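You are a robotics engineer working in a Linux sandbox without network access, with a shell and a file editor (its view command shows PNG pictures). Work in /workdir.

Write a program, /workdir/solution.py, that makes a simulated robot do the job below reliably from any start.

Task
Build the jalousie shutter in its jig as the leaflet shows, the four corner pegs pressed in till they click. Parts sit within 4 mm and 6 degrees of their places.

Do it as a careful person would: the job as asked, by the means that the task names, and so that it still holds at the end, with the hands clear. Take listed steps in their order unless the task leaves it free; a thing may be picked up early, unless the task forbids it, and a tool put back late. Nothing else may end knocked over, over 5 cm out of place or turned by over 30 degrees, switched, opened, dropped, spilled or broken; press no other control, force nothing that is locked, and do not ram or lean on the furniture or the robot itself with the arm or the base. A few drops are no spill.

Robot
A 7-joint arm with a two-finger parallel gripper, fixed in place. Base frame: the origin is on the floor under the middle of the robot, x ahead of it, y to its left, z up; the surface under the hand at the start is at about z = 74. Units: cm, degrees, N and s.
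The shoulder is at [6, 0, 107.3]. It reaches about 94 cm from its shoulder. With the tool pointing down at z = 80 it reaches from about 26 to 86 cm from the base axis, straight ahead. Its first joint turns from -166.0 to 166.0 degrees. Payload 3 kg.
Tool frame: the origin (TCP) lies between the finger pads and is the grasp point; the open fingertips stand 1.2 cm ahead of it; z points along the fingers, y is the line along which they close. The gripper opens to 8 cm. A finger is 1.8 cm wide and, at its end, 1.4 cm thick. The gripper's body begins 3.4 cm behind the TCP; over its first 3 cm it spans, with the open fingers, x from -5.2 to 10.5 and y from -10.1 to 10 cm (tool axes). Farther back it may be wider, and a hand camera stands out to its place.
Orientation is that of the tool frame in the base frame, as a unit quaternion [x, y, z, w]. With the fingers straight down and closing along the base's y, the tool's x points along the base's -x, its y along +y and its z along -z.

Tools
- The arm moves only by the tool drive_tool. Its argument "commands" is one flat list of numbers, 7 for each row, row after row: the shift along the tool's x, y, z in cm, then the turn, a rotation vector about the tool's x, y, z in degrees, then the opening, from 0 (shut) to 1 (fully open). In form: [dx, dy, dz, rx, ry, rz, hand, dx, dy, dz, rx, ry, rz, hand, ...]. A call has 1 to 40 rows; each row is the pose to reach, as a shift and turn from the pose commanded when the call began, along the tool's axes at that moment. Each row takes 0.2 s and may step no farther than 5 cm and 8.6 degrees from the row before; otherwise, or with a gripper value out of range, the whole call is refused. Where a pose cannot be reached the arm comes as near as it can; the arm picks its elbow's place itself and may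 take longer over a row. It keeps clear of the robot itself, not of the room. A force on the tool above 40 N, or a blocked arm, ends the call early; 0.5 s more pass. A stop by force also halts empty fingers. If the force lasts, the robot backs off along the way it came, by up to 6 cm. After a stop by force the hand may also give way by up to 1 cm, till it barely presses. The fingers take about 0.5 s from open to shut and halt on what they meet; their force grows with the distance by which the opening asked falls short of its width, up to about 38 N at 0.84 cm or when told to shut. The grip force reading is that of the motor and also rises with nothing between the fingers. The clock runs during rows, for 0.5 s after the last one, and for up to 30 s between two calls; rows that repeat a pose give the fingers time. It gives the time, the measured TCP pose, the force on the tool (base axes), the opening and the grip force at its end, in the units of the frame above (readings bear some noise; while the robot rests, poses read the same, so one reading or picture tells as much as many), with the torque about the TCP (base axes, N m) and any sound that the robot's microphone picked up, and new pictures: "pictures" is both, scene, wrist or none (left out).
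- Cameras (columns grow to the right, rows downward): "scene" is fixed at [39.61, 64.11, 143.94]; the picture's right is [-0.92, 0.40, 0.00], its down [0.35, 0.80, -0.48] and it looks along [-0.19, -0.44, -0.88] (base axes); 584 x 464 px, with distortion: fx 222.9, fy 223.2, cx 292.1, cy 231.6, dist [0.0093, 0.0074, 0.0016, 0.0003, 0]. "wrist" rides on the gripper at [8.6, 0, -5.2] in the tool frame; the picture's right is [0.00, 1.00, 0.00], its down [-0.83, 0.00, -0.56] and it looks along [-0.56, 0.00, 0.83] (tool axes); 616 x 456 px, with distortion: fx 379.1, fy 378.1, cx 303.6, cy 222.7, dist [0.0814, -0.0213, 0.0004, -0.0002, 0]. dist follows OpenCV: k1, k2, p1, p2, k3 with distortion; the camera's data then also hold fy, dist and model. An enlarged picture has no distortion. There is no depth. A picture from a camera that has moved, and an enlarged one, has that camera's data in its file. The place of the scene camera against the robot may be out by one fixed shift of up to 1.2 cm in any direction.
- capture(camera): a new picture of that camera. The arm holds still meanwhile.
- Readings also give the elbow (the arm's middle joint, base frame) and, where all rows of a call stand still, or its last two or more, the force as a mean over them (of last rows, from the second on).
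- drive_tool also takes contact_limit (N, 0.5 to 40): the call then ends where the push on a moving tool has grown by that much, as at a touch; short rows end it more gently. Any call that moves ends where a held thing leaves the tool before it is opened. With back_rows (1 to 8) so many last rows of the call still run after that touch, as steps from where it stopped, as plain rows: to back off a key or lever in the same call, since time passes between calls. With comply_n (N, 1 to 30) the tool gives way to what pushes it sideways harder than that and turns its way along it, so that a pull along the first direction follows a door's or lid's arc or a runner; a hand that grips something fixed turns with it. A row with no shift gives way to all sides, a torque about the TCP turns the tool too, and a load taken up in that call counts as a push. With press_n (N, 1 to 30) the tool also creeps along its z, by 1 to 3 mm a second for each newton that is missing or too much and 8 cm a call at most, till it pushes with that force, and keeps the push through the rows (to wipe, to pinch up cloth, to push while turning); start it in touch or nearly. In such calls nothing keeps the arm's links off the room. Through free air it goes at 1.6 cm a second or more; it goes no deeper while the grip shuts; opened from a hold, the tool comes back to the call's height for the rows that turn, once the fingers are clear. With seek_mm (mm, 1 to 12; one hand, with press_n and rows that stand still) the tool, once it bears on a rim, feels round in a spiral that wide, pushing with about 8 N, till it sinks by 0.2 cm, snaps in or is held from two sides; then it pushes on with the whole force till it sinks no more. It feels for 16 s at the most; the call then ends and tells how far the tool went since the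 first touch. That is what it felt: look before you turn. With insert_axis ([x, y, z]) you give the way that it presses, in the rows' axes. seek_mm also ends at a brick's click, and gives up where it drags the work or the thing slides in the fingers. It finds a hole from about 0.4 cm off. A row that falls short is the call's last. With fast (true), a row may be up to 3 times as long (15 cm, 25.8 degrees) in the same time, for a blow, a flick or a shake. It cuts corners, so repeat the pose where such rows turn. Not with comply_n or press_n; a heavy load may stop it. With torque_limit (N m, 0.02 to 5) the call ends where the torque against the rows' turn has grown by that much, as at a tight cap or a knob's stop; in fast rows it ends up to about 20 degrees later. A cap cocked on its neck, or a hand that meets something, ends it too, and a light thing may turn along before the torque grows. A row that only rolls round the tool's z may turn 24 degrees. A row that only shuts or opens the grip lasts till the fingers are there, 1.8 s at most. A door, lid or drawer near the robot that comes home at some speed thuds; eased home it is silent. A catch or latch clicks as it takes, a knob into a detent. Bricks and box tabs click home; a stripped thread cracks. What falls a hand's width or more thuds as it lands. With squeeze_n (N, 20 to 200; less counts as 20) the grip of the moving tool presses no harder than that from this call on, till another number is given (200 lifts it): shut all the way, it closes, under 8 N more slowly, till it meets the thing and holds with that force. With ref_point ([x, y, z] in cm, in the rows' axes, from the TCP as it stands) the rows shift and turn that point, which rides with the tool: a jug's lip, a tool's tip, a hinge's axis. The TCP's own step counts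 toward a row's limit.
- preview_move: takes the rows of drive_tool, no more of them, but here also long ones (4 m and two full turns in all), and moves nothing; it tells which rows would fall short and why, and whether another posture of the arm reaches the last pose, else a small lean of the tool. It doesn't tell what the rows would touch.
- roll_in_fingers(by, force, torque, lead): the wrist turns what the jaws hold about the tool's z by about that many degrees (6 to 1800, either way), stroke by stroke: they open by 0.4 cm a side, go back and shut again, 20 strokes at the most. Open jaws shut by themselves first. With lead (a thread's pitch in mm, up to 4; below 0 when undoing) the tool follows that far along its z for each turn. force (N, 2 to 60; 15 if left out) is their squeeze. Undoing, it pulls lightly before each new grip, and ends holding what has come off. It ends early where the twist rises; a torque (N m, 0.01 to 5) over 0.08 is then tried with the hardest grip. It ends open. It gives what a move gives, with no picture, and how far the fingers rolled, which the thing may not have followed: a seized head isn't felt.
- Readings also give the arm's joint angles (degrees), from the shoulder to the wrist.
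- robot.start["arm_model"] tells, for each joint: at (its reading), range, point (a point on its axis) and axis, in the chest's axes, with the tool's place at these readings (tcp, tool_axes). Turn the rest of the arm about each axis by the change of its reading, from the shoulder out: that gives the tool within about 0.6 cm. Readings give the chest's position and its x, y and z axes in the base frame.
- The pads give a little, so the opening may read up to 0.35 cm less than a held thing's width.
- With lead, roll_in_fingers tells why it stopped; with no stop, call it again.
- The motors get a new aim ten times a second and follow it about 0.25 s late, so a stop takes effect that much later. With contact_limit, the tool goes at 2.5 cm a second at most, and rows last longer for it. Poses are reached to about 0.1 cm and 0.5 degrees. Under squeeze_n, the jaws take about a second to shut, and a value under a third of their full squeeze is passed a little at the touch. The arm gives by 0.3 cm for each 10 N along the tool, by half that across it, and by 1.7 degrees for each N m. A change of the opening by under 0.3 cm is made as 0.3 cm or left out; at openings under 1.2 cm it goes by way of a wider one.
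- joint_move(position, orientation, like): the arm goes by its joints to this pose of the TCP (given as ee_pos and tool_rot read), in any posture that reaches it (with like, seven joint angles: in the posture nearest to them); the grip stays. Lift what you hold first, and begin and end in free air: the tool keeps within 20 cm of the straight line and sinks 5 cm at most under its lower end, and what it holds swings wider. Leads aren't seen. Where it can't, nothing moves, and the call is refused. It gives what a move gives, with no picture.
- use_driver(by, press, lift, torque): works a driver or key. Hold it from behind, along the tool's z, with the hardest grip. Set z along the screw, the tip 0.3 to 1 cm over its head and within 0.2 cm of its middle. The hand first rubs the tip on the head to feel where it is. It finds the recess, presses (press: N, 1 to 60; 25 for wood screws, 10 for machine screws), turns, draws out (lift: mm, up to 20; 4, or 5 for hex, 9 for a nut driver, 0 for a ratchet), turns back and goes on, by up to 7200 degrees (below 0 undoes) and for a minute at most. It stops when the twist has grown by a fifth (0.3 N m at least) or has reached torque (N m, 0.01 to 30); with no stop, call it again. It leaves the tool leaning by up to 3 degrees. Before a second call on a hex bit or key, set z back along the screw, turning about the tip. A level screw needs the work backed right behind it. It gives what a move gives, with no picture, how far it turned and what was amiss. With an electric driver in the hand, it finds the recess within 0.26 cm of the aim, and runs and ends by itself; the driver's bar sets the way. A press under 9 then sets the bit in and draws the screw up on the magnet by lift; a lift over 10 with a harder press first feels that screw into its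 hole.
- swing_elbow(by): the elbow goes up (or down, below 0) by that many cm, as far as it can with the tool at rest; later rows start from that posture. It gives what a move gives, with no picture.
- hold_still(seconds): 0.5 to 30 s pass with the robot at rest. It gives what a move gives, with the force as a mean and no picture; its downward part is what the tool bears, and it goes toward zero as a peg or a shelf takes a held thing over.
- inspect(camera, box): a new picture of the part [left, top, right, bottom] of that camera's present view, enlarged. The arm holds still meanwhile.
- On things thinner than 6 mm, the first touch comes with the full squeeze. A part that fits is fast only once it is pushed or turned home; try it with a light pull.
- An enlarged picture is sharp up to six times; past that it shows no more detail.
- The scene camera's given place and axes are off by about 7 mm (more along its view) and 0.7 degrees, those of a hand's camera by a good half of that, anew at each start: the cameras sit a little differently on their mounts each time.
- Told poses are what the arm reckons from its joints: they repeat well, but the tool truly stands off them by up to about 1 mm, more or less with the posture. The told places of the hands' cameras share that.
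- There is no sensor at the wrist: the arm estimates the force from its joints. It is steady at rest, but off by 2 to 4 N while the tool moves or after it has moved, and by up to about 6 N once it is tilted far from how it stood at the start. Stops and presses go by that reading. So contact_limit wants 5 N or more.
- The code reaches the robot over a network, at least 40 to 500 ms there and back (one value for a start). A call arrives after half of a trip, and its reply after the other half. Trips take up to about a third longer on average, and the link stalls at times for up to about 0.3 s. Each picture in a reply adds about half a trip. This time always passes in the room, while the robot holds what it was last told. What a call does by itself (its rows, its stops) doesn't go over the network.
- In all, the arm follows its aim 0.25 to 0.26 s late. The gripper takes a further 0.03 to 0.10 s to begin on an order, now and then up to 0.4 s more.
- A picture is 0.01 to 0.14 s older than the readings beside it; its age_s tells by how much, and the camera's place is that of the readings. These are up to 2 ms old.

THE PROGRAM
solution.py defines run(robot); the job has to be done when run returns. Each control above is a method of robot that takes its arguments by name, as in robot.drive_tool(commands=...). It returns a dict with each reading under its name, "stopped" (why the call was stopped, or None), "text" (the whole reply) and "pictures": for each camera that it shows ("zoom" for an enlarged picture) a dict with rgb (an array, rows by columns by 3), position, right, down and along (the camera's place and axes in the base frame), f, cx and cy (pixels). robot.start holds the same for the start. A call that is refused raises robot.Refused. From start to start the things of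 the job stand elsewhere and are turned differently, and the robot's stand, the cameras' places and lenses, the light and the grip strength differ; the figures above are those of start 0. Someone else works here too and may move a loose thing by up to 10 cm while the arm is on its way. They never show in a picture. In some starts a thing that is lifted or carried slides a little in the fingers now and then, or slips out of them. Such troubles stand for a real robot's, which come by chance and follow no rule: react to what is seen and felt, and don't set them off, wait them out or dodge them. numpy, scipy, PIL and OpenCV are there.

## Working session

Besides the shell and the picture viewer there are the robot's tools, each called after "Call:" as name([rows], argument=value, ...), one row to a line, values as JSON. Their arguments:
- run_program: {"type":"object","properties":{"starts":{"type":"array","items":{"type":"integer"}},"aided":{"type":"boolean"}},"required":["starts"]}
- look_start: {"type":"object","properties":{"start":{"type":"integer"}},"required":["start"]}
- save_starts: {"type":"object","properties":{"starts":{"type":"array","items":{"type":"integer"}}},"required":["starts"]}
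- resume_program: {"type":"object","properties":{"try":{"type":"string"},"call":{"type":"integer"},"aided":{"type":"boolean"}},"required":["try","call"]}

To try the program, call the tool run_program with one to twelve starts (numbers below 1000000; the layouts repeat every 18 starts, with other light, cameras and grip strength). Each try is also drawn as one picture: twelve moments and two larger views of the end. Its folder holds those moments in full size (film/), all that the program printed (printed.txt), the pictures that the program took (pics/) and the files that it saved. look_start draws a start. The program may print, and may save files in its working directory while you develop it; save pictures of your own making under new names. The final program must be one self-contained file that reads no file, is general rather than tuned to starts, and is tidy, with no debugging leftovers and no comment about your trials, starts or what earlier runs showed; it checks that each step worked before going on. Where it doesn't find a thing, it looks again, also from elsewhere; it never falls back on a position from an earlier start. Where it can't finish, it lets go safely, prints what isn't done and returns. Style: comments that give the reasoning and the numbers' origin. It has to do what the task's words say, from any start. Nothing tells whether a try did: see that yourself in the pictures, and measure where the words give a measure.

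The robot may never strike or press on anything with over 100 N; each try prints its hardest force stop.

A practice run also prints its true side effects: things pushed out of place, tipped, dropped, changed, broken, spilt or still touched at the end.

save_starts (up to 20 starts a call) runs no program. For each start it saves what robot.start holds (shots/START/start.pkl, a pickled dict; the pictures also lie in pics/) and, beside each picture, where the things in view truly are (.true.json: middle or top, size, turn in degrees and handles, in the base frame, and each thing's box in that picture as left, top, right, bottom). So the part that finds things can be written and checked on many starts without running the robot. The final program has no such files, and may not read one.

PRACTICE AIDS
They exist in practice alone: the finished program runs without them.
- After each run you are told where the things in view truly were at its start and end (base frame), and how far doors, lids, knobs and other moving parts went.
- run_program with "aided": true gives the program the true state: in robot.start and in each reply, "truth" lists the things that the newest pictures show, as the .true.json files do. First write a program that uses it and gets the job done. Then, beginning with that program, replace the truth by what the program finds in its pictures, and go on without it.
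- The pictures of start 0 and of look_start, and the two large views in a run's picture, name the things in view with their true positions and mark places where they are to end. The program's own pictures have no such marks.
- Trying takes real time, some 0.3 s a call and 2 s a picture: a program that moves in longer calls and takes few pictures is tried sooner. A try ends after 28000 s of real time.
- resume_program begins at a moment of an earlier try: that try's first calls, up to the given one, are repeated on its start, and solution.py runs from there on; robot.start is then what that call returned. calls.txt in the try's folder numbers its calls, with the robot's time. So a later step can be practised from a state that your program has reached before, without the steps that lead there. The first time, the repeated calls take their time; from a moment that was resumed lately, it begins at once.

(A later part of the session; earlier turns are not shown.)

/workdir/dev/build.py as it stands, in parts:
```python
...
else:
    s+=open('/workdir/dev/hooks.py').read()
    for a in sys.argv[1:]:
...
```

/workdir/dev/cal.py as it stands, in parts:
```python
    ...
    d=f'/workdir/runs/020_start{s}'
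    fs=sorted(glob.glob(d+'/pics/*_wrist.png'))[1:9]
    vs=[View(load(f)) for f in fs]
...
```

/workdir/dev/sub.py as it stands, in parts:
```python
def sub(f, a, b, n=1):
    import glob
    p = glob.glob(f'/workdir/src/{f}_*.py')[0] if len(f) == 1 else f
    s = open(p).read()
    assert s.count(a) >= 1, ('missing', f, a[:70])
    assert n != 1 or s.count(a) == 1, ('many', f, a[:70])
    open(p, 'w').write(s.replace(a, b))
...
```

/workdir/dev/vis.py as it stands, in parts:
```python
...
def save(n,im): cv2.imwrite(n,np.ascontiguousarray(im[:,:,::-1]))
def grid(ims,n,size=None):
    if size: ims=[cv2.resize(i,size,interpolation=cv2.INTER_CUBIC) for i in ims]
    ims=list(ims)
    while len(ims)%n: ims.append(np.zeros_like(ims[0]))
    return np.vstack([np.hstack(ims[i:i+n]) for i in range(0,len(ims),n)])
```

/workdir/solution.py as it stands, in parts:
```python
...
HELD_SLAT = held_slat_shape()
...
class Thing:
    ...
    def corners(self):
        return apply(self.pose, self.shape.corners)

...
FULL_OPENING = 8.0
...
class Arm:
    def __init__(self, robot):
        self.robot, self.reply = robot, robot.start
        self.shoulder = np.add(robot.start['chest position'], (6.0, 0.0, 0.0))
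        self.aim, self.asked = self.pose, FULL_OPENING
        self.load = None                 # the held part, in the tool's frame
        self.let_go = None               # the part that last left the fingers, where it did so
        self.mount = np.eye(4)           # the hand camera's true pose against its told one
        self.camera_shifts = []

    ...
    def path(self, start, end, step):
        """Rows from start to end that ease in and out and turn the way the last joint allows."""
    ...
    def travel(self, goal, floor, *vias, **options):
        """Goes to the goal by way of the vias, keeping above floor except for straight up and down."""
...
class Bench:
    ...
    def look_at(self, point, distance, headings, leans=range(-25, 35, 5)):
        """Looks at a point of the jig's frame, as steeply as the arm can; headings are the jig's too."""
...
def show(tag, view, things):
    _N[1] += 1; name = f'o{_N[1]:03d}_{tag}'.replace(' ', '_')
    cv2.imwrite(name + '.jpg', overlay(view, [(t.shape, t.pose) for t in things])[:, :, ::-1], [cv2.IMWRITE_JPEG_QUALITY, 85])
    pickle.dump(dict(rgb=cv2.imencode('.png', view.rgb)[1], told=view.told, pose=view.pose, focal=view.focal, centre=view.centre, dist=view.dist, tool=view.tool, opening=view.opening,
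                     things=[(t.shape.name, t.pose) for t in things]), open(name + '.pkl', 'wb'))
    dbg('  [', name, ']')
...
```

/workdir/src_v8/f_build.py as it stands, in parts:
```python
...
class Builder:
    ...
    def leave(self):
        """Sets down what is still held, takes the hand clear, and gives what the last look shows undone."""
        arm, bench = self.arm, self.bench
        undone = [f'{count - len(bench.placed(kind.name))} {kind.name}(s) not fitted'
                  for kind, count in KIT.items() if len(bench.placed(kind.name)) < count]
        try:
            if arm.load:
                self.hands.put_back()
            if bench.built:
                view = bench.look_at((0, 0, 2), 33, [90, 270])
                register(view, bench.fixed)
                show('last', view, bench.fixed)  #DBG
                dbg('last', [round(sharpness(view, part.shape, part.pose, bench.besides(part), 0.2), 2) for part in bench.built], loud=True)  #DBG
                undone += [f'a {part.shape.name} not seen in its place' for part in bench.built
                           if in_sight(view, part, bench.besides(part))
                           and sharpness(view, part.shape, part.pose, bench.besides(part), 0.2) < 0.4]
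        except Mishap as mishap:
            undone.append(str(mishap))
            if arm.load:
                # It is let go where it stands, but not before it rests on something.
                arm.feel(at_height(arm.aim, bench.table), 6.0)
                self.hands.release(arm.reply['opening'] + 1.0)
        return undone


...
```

```bash
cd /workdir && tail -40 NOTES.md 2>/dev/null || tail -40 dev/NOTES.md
```

```text
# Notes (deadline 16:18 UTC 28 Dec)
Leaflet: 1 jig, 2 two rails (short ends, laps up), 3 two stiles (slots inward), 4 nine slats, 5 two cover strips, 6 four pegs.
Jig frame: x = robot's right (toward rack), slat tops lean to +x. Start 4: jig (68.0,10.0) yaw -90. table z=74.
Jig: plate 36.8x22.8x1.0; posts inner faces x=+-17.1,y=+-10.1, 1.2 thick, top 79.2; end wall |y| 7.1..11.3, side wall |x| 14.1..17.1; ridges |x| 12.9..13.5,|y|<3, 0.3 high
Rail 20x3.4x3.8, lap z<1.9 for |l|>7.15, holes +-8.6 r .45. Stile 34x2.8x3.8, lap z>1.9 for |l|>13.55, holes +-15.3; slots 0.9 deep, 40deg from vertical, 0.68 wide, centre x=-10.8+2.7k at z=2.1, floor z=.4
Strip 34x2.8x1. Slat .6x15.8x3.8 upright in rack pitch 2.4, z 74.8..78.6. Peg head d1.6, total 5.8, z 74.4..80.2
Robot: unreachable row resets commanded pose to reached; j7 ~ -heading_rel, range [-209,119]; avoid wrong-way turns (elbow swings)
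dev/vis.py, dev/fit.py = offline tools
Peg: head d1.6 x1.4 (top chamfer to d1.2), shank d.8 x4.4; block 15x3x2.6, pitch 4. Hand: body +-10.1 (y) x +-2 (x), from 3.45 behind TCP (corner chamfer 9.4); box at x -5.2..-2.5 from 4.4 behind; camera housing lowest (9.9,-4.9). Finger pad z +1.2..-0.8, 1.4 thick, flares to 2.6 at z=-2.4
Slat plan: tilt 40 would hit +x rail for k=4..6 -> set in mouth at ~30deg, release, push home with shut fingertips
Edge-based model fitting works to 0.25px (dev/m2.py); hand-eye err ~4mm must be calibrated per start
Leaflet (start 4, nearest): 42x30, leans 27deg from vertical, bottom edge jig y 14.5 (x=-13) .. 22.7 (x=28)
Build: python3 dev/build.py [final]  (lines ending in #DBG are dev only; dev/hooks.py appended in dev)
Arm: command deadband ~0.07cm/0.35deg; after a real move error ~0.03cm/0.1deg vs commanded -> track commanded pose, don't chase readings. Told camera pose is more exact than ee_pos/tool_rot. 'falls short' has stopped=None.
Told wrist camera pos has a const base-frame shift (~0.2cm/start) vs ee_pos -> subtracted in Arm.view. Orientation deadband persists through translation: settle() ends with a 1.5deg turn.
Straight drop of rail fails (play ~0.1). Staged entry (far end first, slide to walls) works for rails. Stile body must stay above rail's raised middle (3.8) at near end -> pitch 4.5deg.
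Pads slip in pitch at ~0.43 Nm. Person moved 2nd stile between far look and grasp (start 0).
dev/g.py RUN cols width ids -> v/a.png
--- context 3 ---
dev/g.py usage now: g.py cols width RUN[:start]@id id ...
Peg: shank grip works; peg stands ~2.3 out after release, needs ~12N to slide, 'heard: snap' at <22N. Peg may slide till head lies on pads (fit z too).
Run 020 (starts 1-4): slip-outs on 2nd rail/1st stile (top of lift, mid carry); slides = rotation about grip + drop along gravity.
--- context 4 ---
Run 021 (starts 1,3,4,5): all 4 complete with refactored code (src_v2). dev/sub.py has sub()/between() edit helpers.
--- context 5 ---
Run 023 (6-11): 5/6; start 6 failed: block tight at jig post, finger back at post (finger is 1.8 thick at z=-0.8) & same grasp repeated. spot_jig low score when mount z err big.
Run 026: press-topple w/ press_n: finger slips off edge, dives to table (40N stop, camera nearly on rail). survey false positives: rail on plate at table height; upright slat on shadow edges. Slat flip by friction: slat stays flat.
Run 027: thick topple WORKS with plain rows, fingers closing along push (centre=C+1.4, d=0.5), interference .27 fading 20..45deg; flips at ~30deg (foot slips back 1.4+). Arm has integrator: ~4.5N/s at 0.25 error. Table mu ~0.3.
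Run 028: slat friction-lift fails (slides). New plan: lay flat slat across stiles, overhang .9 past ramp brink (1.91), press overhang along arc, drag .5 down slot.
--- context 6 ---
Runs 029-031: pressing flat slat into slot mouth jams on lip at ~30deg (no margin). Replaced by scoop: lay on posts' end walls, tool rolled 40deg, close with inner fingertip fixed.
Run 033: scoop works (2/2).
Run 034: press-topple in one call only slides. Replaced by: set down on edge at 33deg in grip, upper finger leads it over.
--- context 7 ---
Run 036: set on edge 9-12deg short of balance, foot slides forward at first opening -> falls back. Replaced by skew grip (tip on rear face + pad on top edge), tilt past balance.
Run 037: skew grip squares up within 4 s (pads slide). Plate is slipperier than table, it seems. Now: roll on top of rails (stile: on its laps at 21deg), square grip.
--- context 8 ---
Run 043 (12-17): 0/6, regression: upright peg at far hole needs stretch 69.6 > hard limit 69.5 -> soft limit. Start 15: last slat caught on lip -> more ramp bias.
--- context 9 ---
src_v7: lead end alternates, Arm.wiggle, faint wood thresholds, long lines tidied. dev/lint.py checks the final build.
```

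```bash
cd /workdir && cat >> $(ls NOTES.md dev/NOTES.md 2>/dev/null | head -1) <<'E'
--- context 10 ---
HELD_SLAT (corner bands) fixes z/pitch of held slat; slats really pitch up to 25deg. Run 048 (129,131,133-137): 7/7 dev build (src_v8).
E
python3 - <<'E'
import sys; sys.path.insert(0,'/workdir/dev')
from sub import *
sub('c','''        self.aim, self.asked = self.pose, FULL_OPENING
''','''        self.home, self.aim, self.asked = self.pose, self.pose, FULL_OPENING
''')
sub('f','''                view = bench.look_at((0, 0, 2), 33, [90, 270])
''','''                # From so far up, the fingers hide none of the corners.
                view = bench.look_at((0, 0, 2), 44, [90, 270])
''')
sub('f','''0.2) < 0.4]
        except''','''0.2) < 0.4]
            arm.travel(arm.home, bench.top + 2.3)
        except''')
E
sed -n '/def leave/,/return undone/p' src/f_build.py; python3 dev/build.py final; python3 dev/lint.py; grep -c "dbg\|DBG\|show(" solution.py; cat dev/build.py
```

```text
    def leave(self):
        """Sets down what is still held, takes the hand clear, and gives what the last look shows undone."""
        arm, bench = self.arm, self.bench
        undone = [f'{count - len(bench.placed(kind.name))} {kind.name}(s) not fitted'
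                  for kind, count in KIT.items() if len(bench.placed(kind.name)) < count]
        try:
            if arm.load:
                self.hands.put_back()
            if bench.built:
                # From so far up, the fingers hide none of the corners.
                view = bench.look_at((0, 0, 2), 44, [90, 270])
                register(view, bench.fixed)
                show('last', view, bench.fixed)  #DBG
                dbg('last', [round(sharpness(view, part.shape, part.pose, bench.besides(part), 0.2), 2) for part in bench.built], loud=True)  #DBG
                undone += [f'a {part.shape.name} not seen in its place' for part in bench.built
                           if in_sight(view, part, bench.besides(part))
                           and sharpness(view, part.shape, part.pose, bench.besides(part), 0.2) < 0.4]
            arm.travel(arm.home, bench.top + 2.3)
        except Mishap as mishap:
            undone.append(str(mishap))
            if arm.load:
                # It is let go where it stands, but not before it rests on something.
                arm.feel(at_height(arm.aim, bench.table), 6.0)
                self.hands.release(arm.reply['opening'] + 1.0)
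        return undone
1866 lines
unused def run
undefined set()
long 0 of 1866
0
import sys, glob, re
final='final' in sys.argv
s=''.join(open(f).read() for f in sorted(glob.glob('/workdir/src/*.py')))
if final:
    s=''.join(l for l in s.splitlines(True) if not l.rstrip().endswith('#DBG'))
else:
    s+=open('/workdir/dev/hooks.py').read()
    for a in sys.argv[1:]:
        if a.startswith('R:'):
            import base64,pickle
            run,k=a[2:].split(':'); d=glob.glob(f'/workdir/runs/{run}' + ('' if '_' in run else '_*'))[0]; raw=open(f'{d}/state{int(k):02d}.pkl','rb').read(); t=pickle.loads(raw)['t']
            print('resume',d.split('/')[-1],[l for l in open(d+'/calls.txt') if abs(float(l.split()[1])-t)<0.11])
            s+=f'\nRESUME={base64.b64encode(raw)!r}\n'; continue
        s+='\n'+(open(a).read() if a.endswith('.py') else a)+'\n'
open('/workdir/solution.py','w').write(s.rstrip()+'\n')
compile(s,'solution.py','exec'); print(len(s.splitlines()),'lines')
```

Call:
run_program(starts=[200,201,202,203,204,205])

```text
start 200: the program ran to its end; ended at 684 s after 252 calls; force stops 0; side effects: none; picture: runs/049_start200/film.png
truly, at the start (base frame, cm): short blue rail middle [53.7, 17.0, 75.9], turned 49.0 degrees; slotted blue stile middle [21.9, 66.8, 75.9], turned 39.0 degrees; dark blue cover strip middle [18.1, 83.9, 74.5], turned 46.0 degrees; short blue rail middle [55.5, 28.7, 75.9], turned 59.0 degrees; slotted blue stile middle [17.0, 73.7, 75.9], turned 43.0 degrees; dark blue cover strip middle [11.7, 84.2, 74.5], turned 45.0 degrees; white slat middle [72.1, 46.9, 76.7], turned -77.0 degrees; white slat middle [72.6, 44.5, 76.7], turned -77.0 degrees; white slat middle [73.2, 42.2, 76.7], turned -77.0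 degrees; white slat middle [73.7, 39.9, 76.7], turned -77.0 degrees; white slat middle [74.3, 37.5, 76.7], turned -77.0 degrees; white slat middle [74.8, 35.2, 76.7], turned -77.0 degrees; white slat middle [75.4, 32.9, 76.7], turned -77.0 degrees; white slat middle [75.9, 30.5, 76.7], turned -77.0 degrees; white slat middle [76.5, 28.2, 76.7], turned -77.0 degrees; corner peg middle [25.3, 45.5, 77.3], turned -48.0 degrees
truly, at the end (base frame, cm): short blue rail middle [51.8, 44.4, 76.8], turned -45.0 degrees; slotted blue stile middle [34.9, 49.1, 76.8], turned -45.0 degrees; dark blue cover strip middle [35.0, 49.1, 79.2], turned 135.0 degrees; short blue rail middle [30.2, 66.0, 76.8], turned -45.0 degrees; slotted blue stile middle [47.1, 61.3, 76.8], turned -45.0 degrees; dark blue cover strip middle [47.1, 61.3, 79.2], turned 135.0 degrees; white slat middle [33.4, 62.9, 76.9], turned -45.0 degrees; white slat middle [35.3, 61.0, 76.9], turned -45.0 degrees; white slat middle [37.2, 59.0, 76.9], turned -45.0 degrees; white slat middle [39.1, 57.1, 76.9], turned -45.0 degrees; white slat middle [41.0, 55.2, 76.9], turned -45.0 degrees; white slat middle [42.9, 53.3, 76.9], turned -45.0 degrees; white slat middle [44.8, 51.4, 76.9], turned -45.0 degrees; white slat middle [46.7, 49.4, 76.9], turned -45.0 degrees; white slat middle [48.6, 47.6, 76.9], turned -45.0 degrees; corner peg middle [36.3, 72.1, 78.1], turned -45.0 degrees
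Looking again, as the stile is no longer where it was.
The shutter is built and its four pegs are home.

start 201: the program ran to its end; ended at 687 s after 252 calls; force stops 0; side effects: none; picture: runs/049_start201/film.png
truly, at the start (base frame, cm): short blue rail middle [49.0, 20.6, 75.9], turned 46.0 degrees; slotted blue stile middle [22.7, 68.1, 75.9], turned 51.0 degrees; dark blue cover strip middle [11.8, 76.9, 74.5], turned 46.0 degrees; short blue rail middle [55.2, 26.9, 75.9], turned 45.0 degrees; slotted blue stile middle [20.4, 77.1, 75.9], turned 44.0 degrees; dark blue cover strip middle [4.9, 83.6, 74.5], turned 56.0 degrees; white slat middle [61.1, 37.3, 76.7], turned -7.0 degrees; white slat middle [63.5, 37.0, 76.7], turned -7.0 degrees; white slat middle [65.9, 36.7, 76.7], turned -7.0 degrees; white slat middle [68.3, 36.4, 76.7], turned -7.0 degrees; white slat middle [70.6, 36.1, 76.7], turned -7.0 degrees; white slat middle [73.0, 35.8, 76.7], turned -7.0 degrees; white slat middle [75.4, 35.5, 76.7], turned -7.0 degrees; white slat middle [77.8, 35.2, 76.7], turned -7.0 degrees; white slat middle [80.2, 34.9, 76.7], turned -7.0 degrees; corner peg middle [19.5, 55.5, 77.3], turned -45.0 degrees
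truly, at the end (base frame, cm): short blue rail middle [30.2, 65.9, 76.8], turned -45.0 degrees; slotted blue stile middle [34.9, 49.0, 76.8], turned -45.0 degrees; dark blue cover strip middle [47.1, 61.2, 79.2], turned 135.0 degrees; short blue rail middle [51.9, 44.3, 76.8], turned -45.0 degrees; slotted blue stile middle [47.1, 61.2, 76.8], turned -45.0 degrees; dark blue cover strip middle [34.9, 49.0, 79.2], turned 135.0 degrees; white slat middle [33.4, 62.8, 76.9], turned -45.0 degrees; white slat middle [35.3, 60.9, 76.9], turned -45.0 degrees; white slat middle [37.2, 59.0, 76.9], turned -45.0 degrees; white slat middle [39.1, 57.0, 76.9], turned -45.0 degrees; white slat middle [41.0, 55.2, 76.9], turned -45.0 degrees; white slat middle [42.9, 53.2, 76.9], turned -45.0 degrees; white slat middle [44.8, 51.3, 76.9], turned -45.0 degrees; white slat middle [46.7, 49.4, 76.9], turned -45.0 degrees; white slat middle [48.7, 47.5, 76.9], turned -45.0 degrees; corner peg middle [45.8, 38.2, 78.1], turned -90.0 degrees
Looking again, as the rail is no longer where it was.
The shutter is built and its four pegs are home.

start 202: the program ran to its end; ended at 764 s after 264 calls; force stops 0; side effects: none; picture: runs/049_start202/film.png
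truly, at the start (base frame, cm): short blue rail middle [50.9, -22.5, 75.9], turned 1.0 degrees; slotted blue stile middle [69.9, 33.4, 75.9], turned -1.0 degrees; dark blue cover strip middle [64.0, 45.7, 74.5], turned -2.0 degrees; short blue rail middle [57.3, -21.6, 75.9], turned -4.0 degrees; slotted blue stile middle [67.3, 40.0, 75.9], turned 0.0 degrees; dark blue cover strip middle [69.9, 56.4, 74.5], turned -16.0 degrees; white slat middle [69.2, -13.6, 76.7], turned -84.0 degrees; white slat middle [69.4, -15.9, 76.7], turned -84.0 degrees; white slat middle [69.7, -18.3, 76.7], turned -84.0 degrees; white slat middle [69.9, -20.7, 76.7], turned -84.0 degrees; white slat middle [70.2, -23.1, 76.7], turned -84.0 degrees; white slat middle [70.4, -25.5, 76.7], turned -84.0 degrees; white slat middle [70.6, -27.9, 76.7], turned -84.0 degrees; white slat middle [70.9, -30.3, 76.7], turned -84.0 degrees; white slat middle [71.1, -32.7, 76.7], turned -84.0 degrees; corner peg middle [49.2, 14.3, 77.3], turned -81.0 degrees
truly, at the end (base frame, cm): short blue rail middle [68.0, -5.4, 76.8], turned -90.0 degrees; slotted blue stile middle [59.4, 10.0, 76.8], turned -90.0 degrees; dark blue cover strip middle [76.6, 10.0, 79.2], turned -90.0 degrees; short blue rail middle [68.0, 25.3, 76.8], turned -90.0 degrees; slotted blue stile middle [76.6, 10.0, 76.8], turned -90.0 degrees; dark blue cover strip middle [59.5, 10.0, 79.2], turned 90.0 degrees; white slat middle [68.0, 20.8, 76.9], turned -90.0 degrees; white slat middle [68.0, 18.1, 76.9], turned -90.0 degrees; white slat middle [68.0, 15.4, 76.9], turned -90.0 degrees; white slat middle [68.1, 12.7, 76.9], turned -90.0 degrees; white slat middle [67.9, 10.0, 76.9], turned -90.0 degrees; white slat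 middle [68.0, 7.3, 76.9], turned -90.0 degrees; white slat middle [68.1, 4.6, 76.9], turned -90.0 degrees; white slat middle [68.0, 1.9, 76.9], turned -90.0 degrees; white slat middle [68.0, -0.8, 76.9], turned -90.0 degrees; corner peg middle [76.6, 25.3, 78.1], turned -89.0 degrees
Looking again, as a rail slipped out of the fingers.
Looking again, as a cover strip slipped out of the fingers.
The shutter is built and its four pegs are home.

start 203: the program ran to its end; ended at 746 s after 251 calls; force stops 0; side effects: none; picture: runs/049_start203/film.png
truly, at the start (base frame, cm): short blue rail middle [46.8, 20.4, 75.9], turned 48.0 degrees; slotted blue stile middle [25.3, 72.2, 75.9], turned 46.0 degrees; dark blue cover strip middle [17.4, 80.7, 74.5], turned 41.0 degrees; short blue rail middle [59.5, 21.4, 75.9], turned 56.0 degrees; slotted blue stile middle [20.4, 75.2, 75.9], turned 44.0 degrees; dark blue cover strip middle [5.3, 83.9, 74.5], turned 47.0 degrees; white slat middle [63.7, 37.9, 76.7], turned -30.0 degrees; white slat middle [65.8, 36.7, 76.7], turned -30.0 degrees; white slat middle [67.9, 35.5, 76.7], turned -30.0 degrees; white slat middle [70.0, 34.4, 76.7], turned -30.0 degrees; white slat middle [72.0, 33.2, 76.7], turned -30.0 degrees; white slat middle [74.1, 32.0, 76.7], turned -30.0 degrees; white slat middle [76.2, 30.8, 76.7], turned -30.0 degrees; white slat middle [78.3, 29.6, 76.7], turned -30.0 degrees; white slat middle [80.4, 28.4, 76.7], turned -30.0 degrees; corner peg middle [28.2, 41.9, 77.3], turned -50.0 degrees
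truly, at the end (base frame, cm): short blue rail middle [30.2, 65.9, 76.8], turned -45.0 degrees; slotted blue stile middle [34.9, 49.1, 76.8], turned -45.0 degrees; dark blue cover strip middle [47.1, 61.2, 79.2], turned 135.0 degrees; short blue rail middle [51.9, 44.3, 76.8], turned 135.0 degrees; slotted blue stile middle [47.1, 61.2, 76.8], turned -45.0 degrees; dark blue cover strip middle [34.9, 49.1, 79.2], turned 135.0 degrees; white slat middle [33.4, 62.8, 76.9], turned -45.0 degrees; white slat middle [35.3, 60.9, 76.9], turned -45.0 degrees; white slat middle [37.2, 59.0, 76.9], turned -45.0 degrees; white slat middle [39.1, 57.1, 76.9], turned -45.0 degrees; white slat middle [41.0, 55.1, 76.9], turned -45.0 degrees; white slat middle [42.9, 53.3, 76.9], turned -45.0 degrees; white slat middle [44.9, 51.4, 76.9], turned -45.0 degrees; white slat middle [46.8, 49.5, 76.9], turned -45.0 degrees; white slat middle [48.6, 47.5, 76.9], turned -45.0 degrees; corner peg middle [36.3, 72.0, 78.1], turned -45.0 degrees
The shutter is built and its four pegs are home.

start 204: the program ran to its end; ended at 781 s after 278 calls; force stops 0; side effects: none; picture: runs/049_start204/film.png
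truly, at the start (base frame, cm): short blue rail middle [53.0, 18.2, 75.9], turned 54.0 degrees; slotted blue stile middle [28.5, 75.1, 75.9], turned 44.0 degrees; dark blue cover strip middle [11.4, 77.1, 74.5], turned 46.0 degrees; short blue rail middle [58.6, 29.5, 75.9], turned 14.0 degrees; slotted blue stile middle [20.0, 75.4, 75.9], turned 47.0 degrees; dark blue cover strip middle [7.4, 84.2, 74.5], turned 48.0 degrees; white slat middle [68.1, 46.3, 76.7], turned -52.0 degrees; white slat middle [69.5, 44.4, 76.7], turned -52.0 degrees; white slat middle [71.0, 42.5, 76.7], turned -52.0 degrees; white slat middle [72.5, 40.6, 76.7], turned -52.0 degrees; white slat middle [73.9, 38.7, 76.7], turned -52.0 degrees; white slat middle [75.4, 36.8, 76.7], turned -52.0 degrees; white slat middle [76.9, 34.9, 76.7], turned -52.0 degrees; white slat middle [78.3, 33.0, 76.7], turned -52.0 degrees; white slat middle [79.8, 31.1, 76.7], turned -52.0 degrees; corner peg middle [35.3, 42.2, 77.3], turned -49.0 degrees
truly, at the end (base frame, cm): short blue rail middle [51.9, 44.3, 76.8], turned 135.0 degrees; slotted blue stile middle [35.0, 49.0, 76.8], turned -45.0 degrees; dark blue cover strip middle [47.2, 61.2, 79.2], turned 135.0 degrees; short blue rail middle [30.3, 65.9, 76.8], turned -45.0 degrees; slotted blue stile middle [47.1, 61.2, 76.8], turned -45.0 degrees; dark blue cover strip middle [35.0, 49.0, 79.2], turned 135.0 degrees; white slat middle [33.3, 62.7, 76.9], turned -45.0 degrees; white slat middle [35.3, 60.8, 76.9], turned -45.0 degrees; white slat middle [37.2, 58.9, 76.9], turned -45.0 degrees; white slat middle [39.2, 57.1, 76.9], turned -45.0 degrees; white slat middle [41.1, 55.2, 76.9], turned -45.0 degrees; white slat middle [43.0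, 53.3, 76.9], turned -45.0 degrees; white slat middle [44.9, 51.4, 76.9], turned -45.0 degrees; white slat middle [46.8, 49.4, 76.9], turned -45.0 degrees; white slat middle [48.7, 47.5, 76.9], turned -45.0 degrees; corner peg middle [36.3, 72.0, 78.1], turned -44.0 degrees
Looking again, as the slat does not go into its slots.
The shutter is built and its four pegs are home.

start 205: the program ran to its end; ended at 770 s after 250 calls; force stops 0; side effects: none; picture: runs/049_start205/film.png
truly, at the start (base frame, cm): short blue rail middle [48.9, 22.9, 75.9], turned 43.0 degrees; slotted blue stile middle [24.7, 69.3, 75.9], turned 40.0 degrees; dark blue cover strip middle [14.3, 79.1, 74.5], turned 45.0 degrees; short blue rail middle [60.9, 24.8, 75.9], turned 50.0 degrees; slotted blue stile middle [15.8, 73.1, 75.9], turned 47.0 degrees; dark blue cover strip middle [8.6, 82.0, 74.5], turned 47.0 degrees; white slat middle [64.8, 44.6, 76.7], turned -58.0 degrees; white slat middle [66.1, 42.6, 76.7], turned -58.0 degrees; white slat middle [67.3, 40.5, 76.7], turned -58.0 degrees; white slat middle [68.6, 38.5, 76.7], turned -58.0 degrees; white slat middle [69.9, 36.4, 76.7], turned -58.0 degrees; white slat middle [71.1, 34.4, 76.7], turned -58.0 degrees; white slat middle [72.4, 32.4, 76.7], turned -58.0 degrees; white slat middle [73.7, 30.3, 76.7], turned -58.0 degrees; white slat middle [75.0, 28.3, 76.7], turned -58.0 degrees; corner peg middle [21.3, 49.3, 77.3], turned -33.0 degrees
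truly, at the end (base frame, cm): short blue rail middle [30.2, 66.1, 76.8], turned -45.0 degrees; dark blue cover strip middle [47.1, 61.3, 79.2], turned 135.0 degrees; short blue rail middle [51.8, 44.3, 76.8], turned -45.0 degrees; slotted blue stile middle [47.1, 61.3, 76.8], turned -45.0 degrees; dark blue cover strip middle [34.9, 49.1, 79.2], turned 135.0 degrees; white slat middle [33.4, 62.8, 76.9], turned -45.0 degrees; white slat middle [35.3, 60.9, 76.9], turned -45.0 degrees; white slat middle [37.2, 59.0, 76.9], turned -45.0 degrees; white slat middle [39.1, 57.2, 76.9], turned -45.0 degrees; white slat middle [41.0, 55.2, 76.9], turned -45.0 degrees; white slat middle [42.9, 53.3, 76.9], turned -45.0 degrees; white slat middle [44.9, 51.5, 76.9], turned -45.0 degrees; white slat middle [46.8, 49.6, 76.9], turned -45.0 degrees; white slat middle [48.7, 47.6, 76.9], turned -45.0 degrees; corner peg middle [45.8, 38.2, 78.1], turned -46.0 degrees; corner peg middle [24.1, 60.0, 78.1], turned -46.0 degrees
The shutter is built and its four pegs are home.
```

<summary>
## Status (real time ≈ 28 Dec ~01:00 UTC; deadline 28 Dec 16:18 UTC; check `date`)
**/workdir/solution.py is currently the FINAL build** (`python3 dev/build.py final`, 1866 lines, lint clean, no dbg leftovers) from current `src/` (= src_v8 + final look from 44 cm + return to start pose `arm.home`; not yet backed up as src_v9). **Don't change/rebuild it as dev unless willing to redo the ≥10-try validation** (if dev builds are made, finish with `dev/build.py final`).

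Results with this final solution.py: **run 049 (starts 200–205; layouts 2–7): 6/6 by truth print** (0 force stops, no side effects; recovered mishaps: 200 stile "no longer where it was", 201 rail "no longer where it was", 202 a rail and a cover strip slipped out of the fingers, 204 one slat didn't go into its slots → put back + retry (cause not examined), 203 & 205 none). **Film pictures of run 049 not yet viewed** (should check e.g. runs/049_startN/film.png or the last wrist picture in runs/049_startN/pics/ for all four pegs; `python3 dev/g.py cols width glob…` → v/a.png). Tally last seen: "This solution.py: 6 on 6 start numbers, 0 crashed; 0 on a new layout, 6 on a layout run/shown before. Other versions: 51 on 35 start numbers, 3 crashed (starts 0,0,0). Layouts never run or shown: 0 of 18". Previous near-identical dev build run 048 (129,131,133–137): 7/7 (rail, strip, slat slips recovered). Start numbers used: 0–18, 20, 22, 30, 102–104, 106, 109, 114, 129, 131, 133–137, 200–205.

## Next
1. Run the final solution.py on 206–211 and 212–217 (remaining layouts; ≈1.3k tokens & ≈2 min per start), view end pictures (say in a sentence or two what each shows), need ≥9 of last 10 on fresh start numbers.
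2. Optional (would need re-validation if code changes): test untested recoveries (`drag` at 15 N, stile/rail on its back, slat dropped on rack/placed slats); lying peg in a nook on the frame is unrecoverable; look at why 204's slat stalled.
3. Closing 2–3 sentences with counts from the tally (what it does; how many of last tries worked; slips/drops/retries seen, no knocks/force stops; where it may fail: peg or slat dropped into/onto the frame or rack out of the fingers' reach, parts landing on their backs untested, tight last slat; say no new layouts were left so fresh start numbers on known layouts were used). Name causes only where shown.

```bash
cd /workdir && ls && cp -r src src_v9 2>/dev/null; cp solution.py solution_v9_final.py; wc -l solution.py; ls runs | tail -20; ls runs/049_start200
```

```text
dev
pics
runs
shots
solution.py
src
src_v1
src_v2
src_v3
src_v4
src_v5
src_v6
src_v7
src_v8
start0
v
1866 solution.py
045_start103
045_start104
045_start106
045_start109
045_start114
046_start109
047_start104
048_start129
048_start131
048_start133
048_start134
048_start135
048_start136
048_start137
049_start200
049_start201
049_start202
049_start203
049_start204
049_start205
calls.txt
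film
film.png
pics
printed.txt
solution.py
--- context 10 ---
HELD_SLAT (corner bands) fixes z/pitch of held slat; slats really pitch up to 25deg. Run 048 (129,131,133-137): 7/7 dev build (src_v8).
```

```bash
cd /workdir && ls runs/049_start200/film | head -30; ls runs/049_start200/pics | tail -5; cat dev/g.py
```

```text
00_0s.png
01_27s.png
02_64s.png
03_95s.png
04_132s.png
05_175s.png
06_236s.png
07_292s.png
08_364s.png
09_451s.png
10_563s.png
11_684s.png
286_wrist.png
294_wrist.json
294_wrist.png
295_wrist.json
295_wrist.png
import sys,glob; sys.path.insert(0,'/workdir/dev')
from vis import *
# usage: g.py cols width RUN[:start]/id-or-glob ...   (RUN sticks)
n=int(sys.argv[1]); w=int(sys.argv[2]); ims=[]
for a in sys.argv[3:]:
    if '@' in a:
        r,a=a.split('@'); r,_,s=r.partition(':'); d=glob.glob(f'/workdir/runs/{r}_start{s or "*"}')[0]
    fs=sorted(glob.glob(f'{d}/o{int(a):03d}_*.jpg')) if a.isdigit() else sorted(glob.glob(f'{d}/{a}'))
    for f in fs:
        im=cv2.resize(cv2.imread(f)[:,:,::-1],(w,w*456//616),interpolation=cv2.INTER_AREA)
        cv2.putText(im,d.split('/')[-1]+' '+f.split('/')[-1],(4,14),0,0.45,(255,255,0),1); ims.append(im)
save('/workdir/v/a.png',grid(ims,n))
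```

View /workdir/runs/049_start200/film.png

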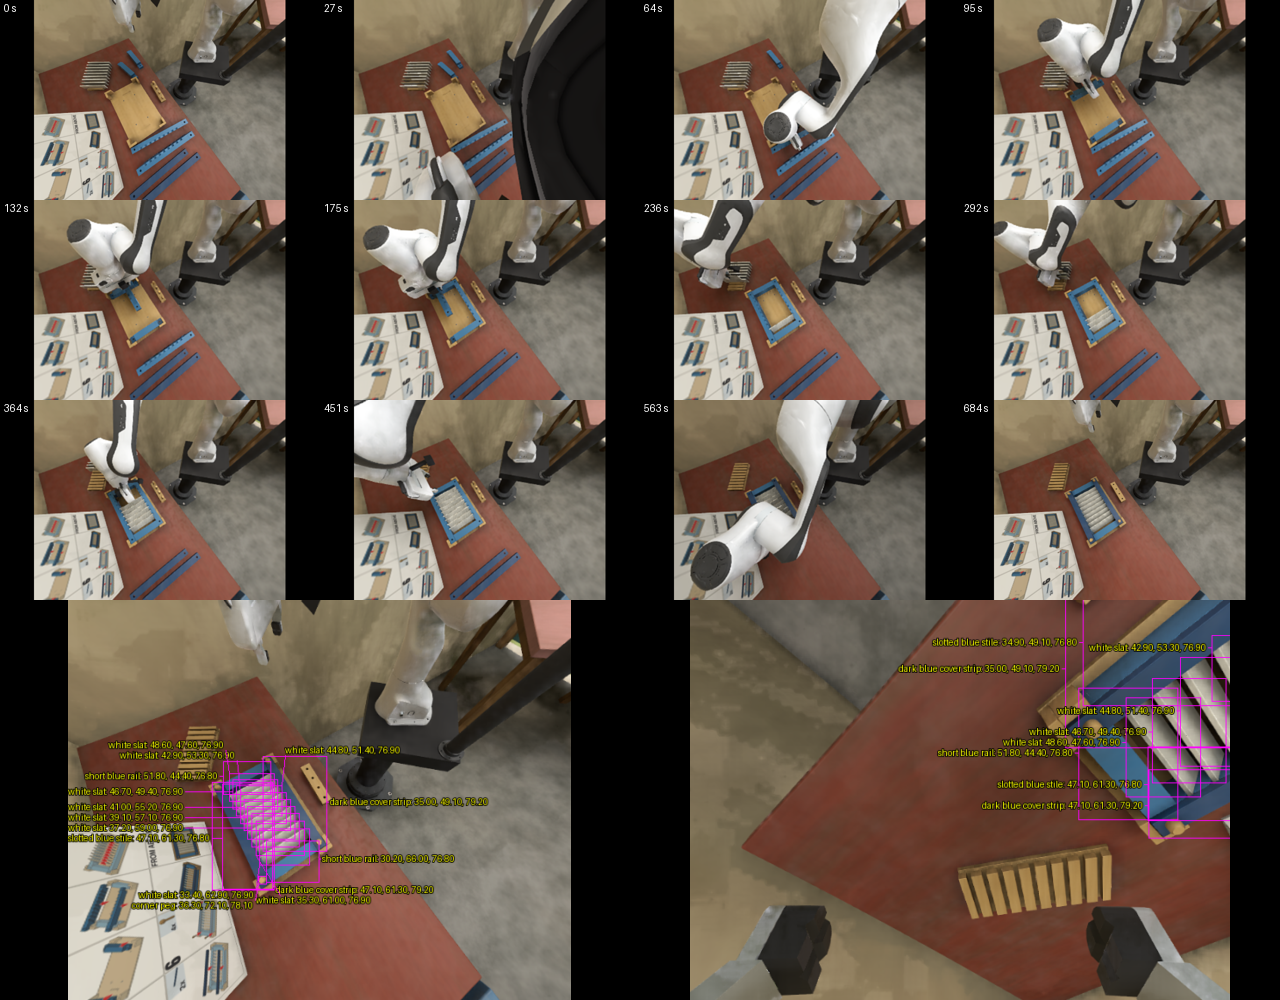

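The film of start 200 shows the shutter built step by step. It ends with all nine slats in the frame, the rack and peg block empty, and the hand clear. Next I'll check the last wrist picture of each of the six tries.

```bash
cd /workdir && cat > dev/last.py <<'E'
import sys,glob; sys.path.insert(0,'/workdir/dev')
from vis import *
ims=[]
for d in sorted(glob.glob(f'/workdir/runs/{sys.argv[1]}_start*')):
    f=sorted(glob.glob(d+'/pics/*_wrist.png'))[-1]
    im=cv2.imread(f)[:,:,::-1].copy()
    cv2.putText(im,d.split('/')[-1]+' '+f.split('/')[-1],(4,14),0,0.45,(255,255,0),1); ims.append(im)
save('/workdir/v/a.png',grid(ims,int(sys.argv[2]) if len(sys.argv)>2 else 3))
E
python3 dev/last.py 049; for s in 200 201 202 203 204 205; do echo == $s; cat runs/049_start$s/printed.txt | tail -8; done
```

```text
== 200
Looking again, as the stile is no longer where it was.
The shutter is built and its four pegs are home.
== 201
Looking again, as the rail is no longer where it was.
The shutter is built and its four pegs are home.
== 202
Looking again, as a rail slipped out of the fingers.
Looking again, as a cover strip slipped out of the fingers.
The shutter is built and its four pegs are home.
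== 203
The shutter is built and its four pegs are home.
== 204
Looking again, as the slat does not go into its slots.
The shutter is built and its four pegs are home.
== 205
The shutter is built and its four pegs are home.
```

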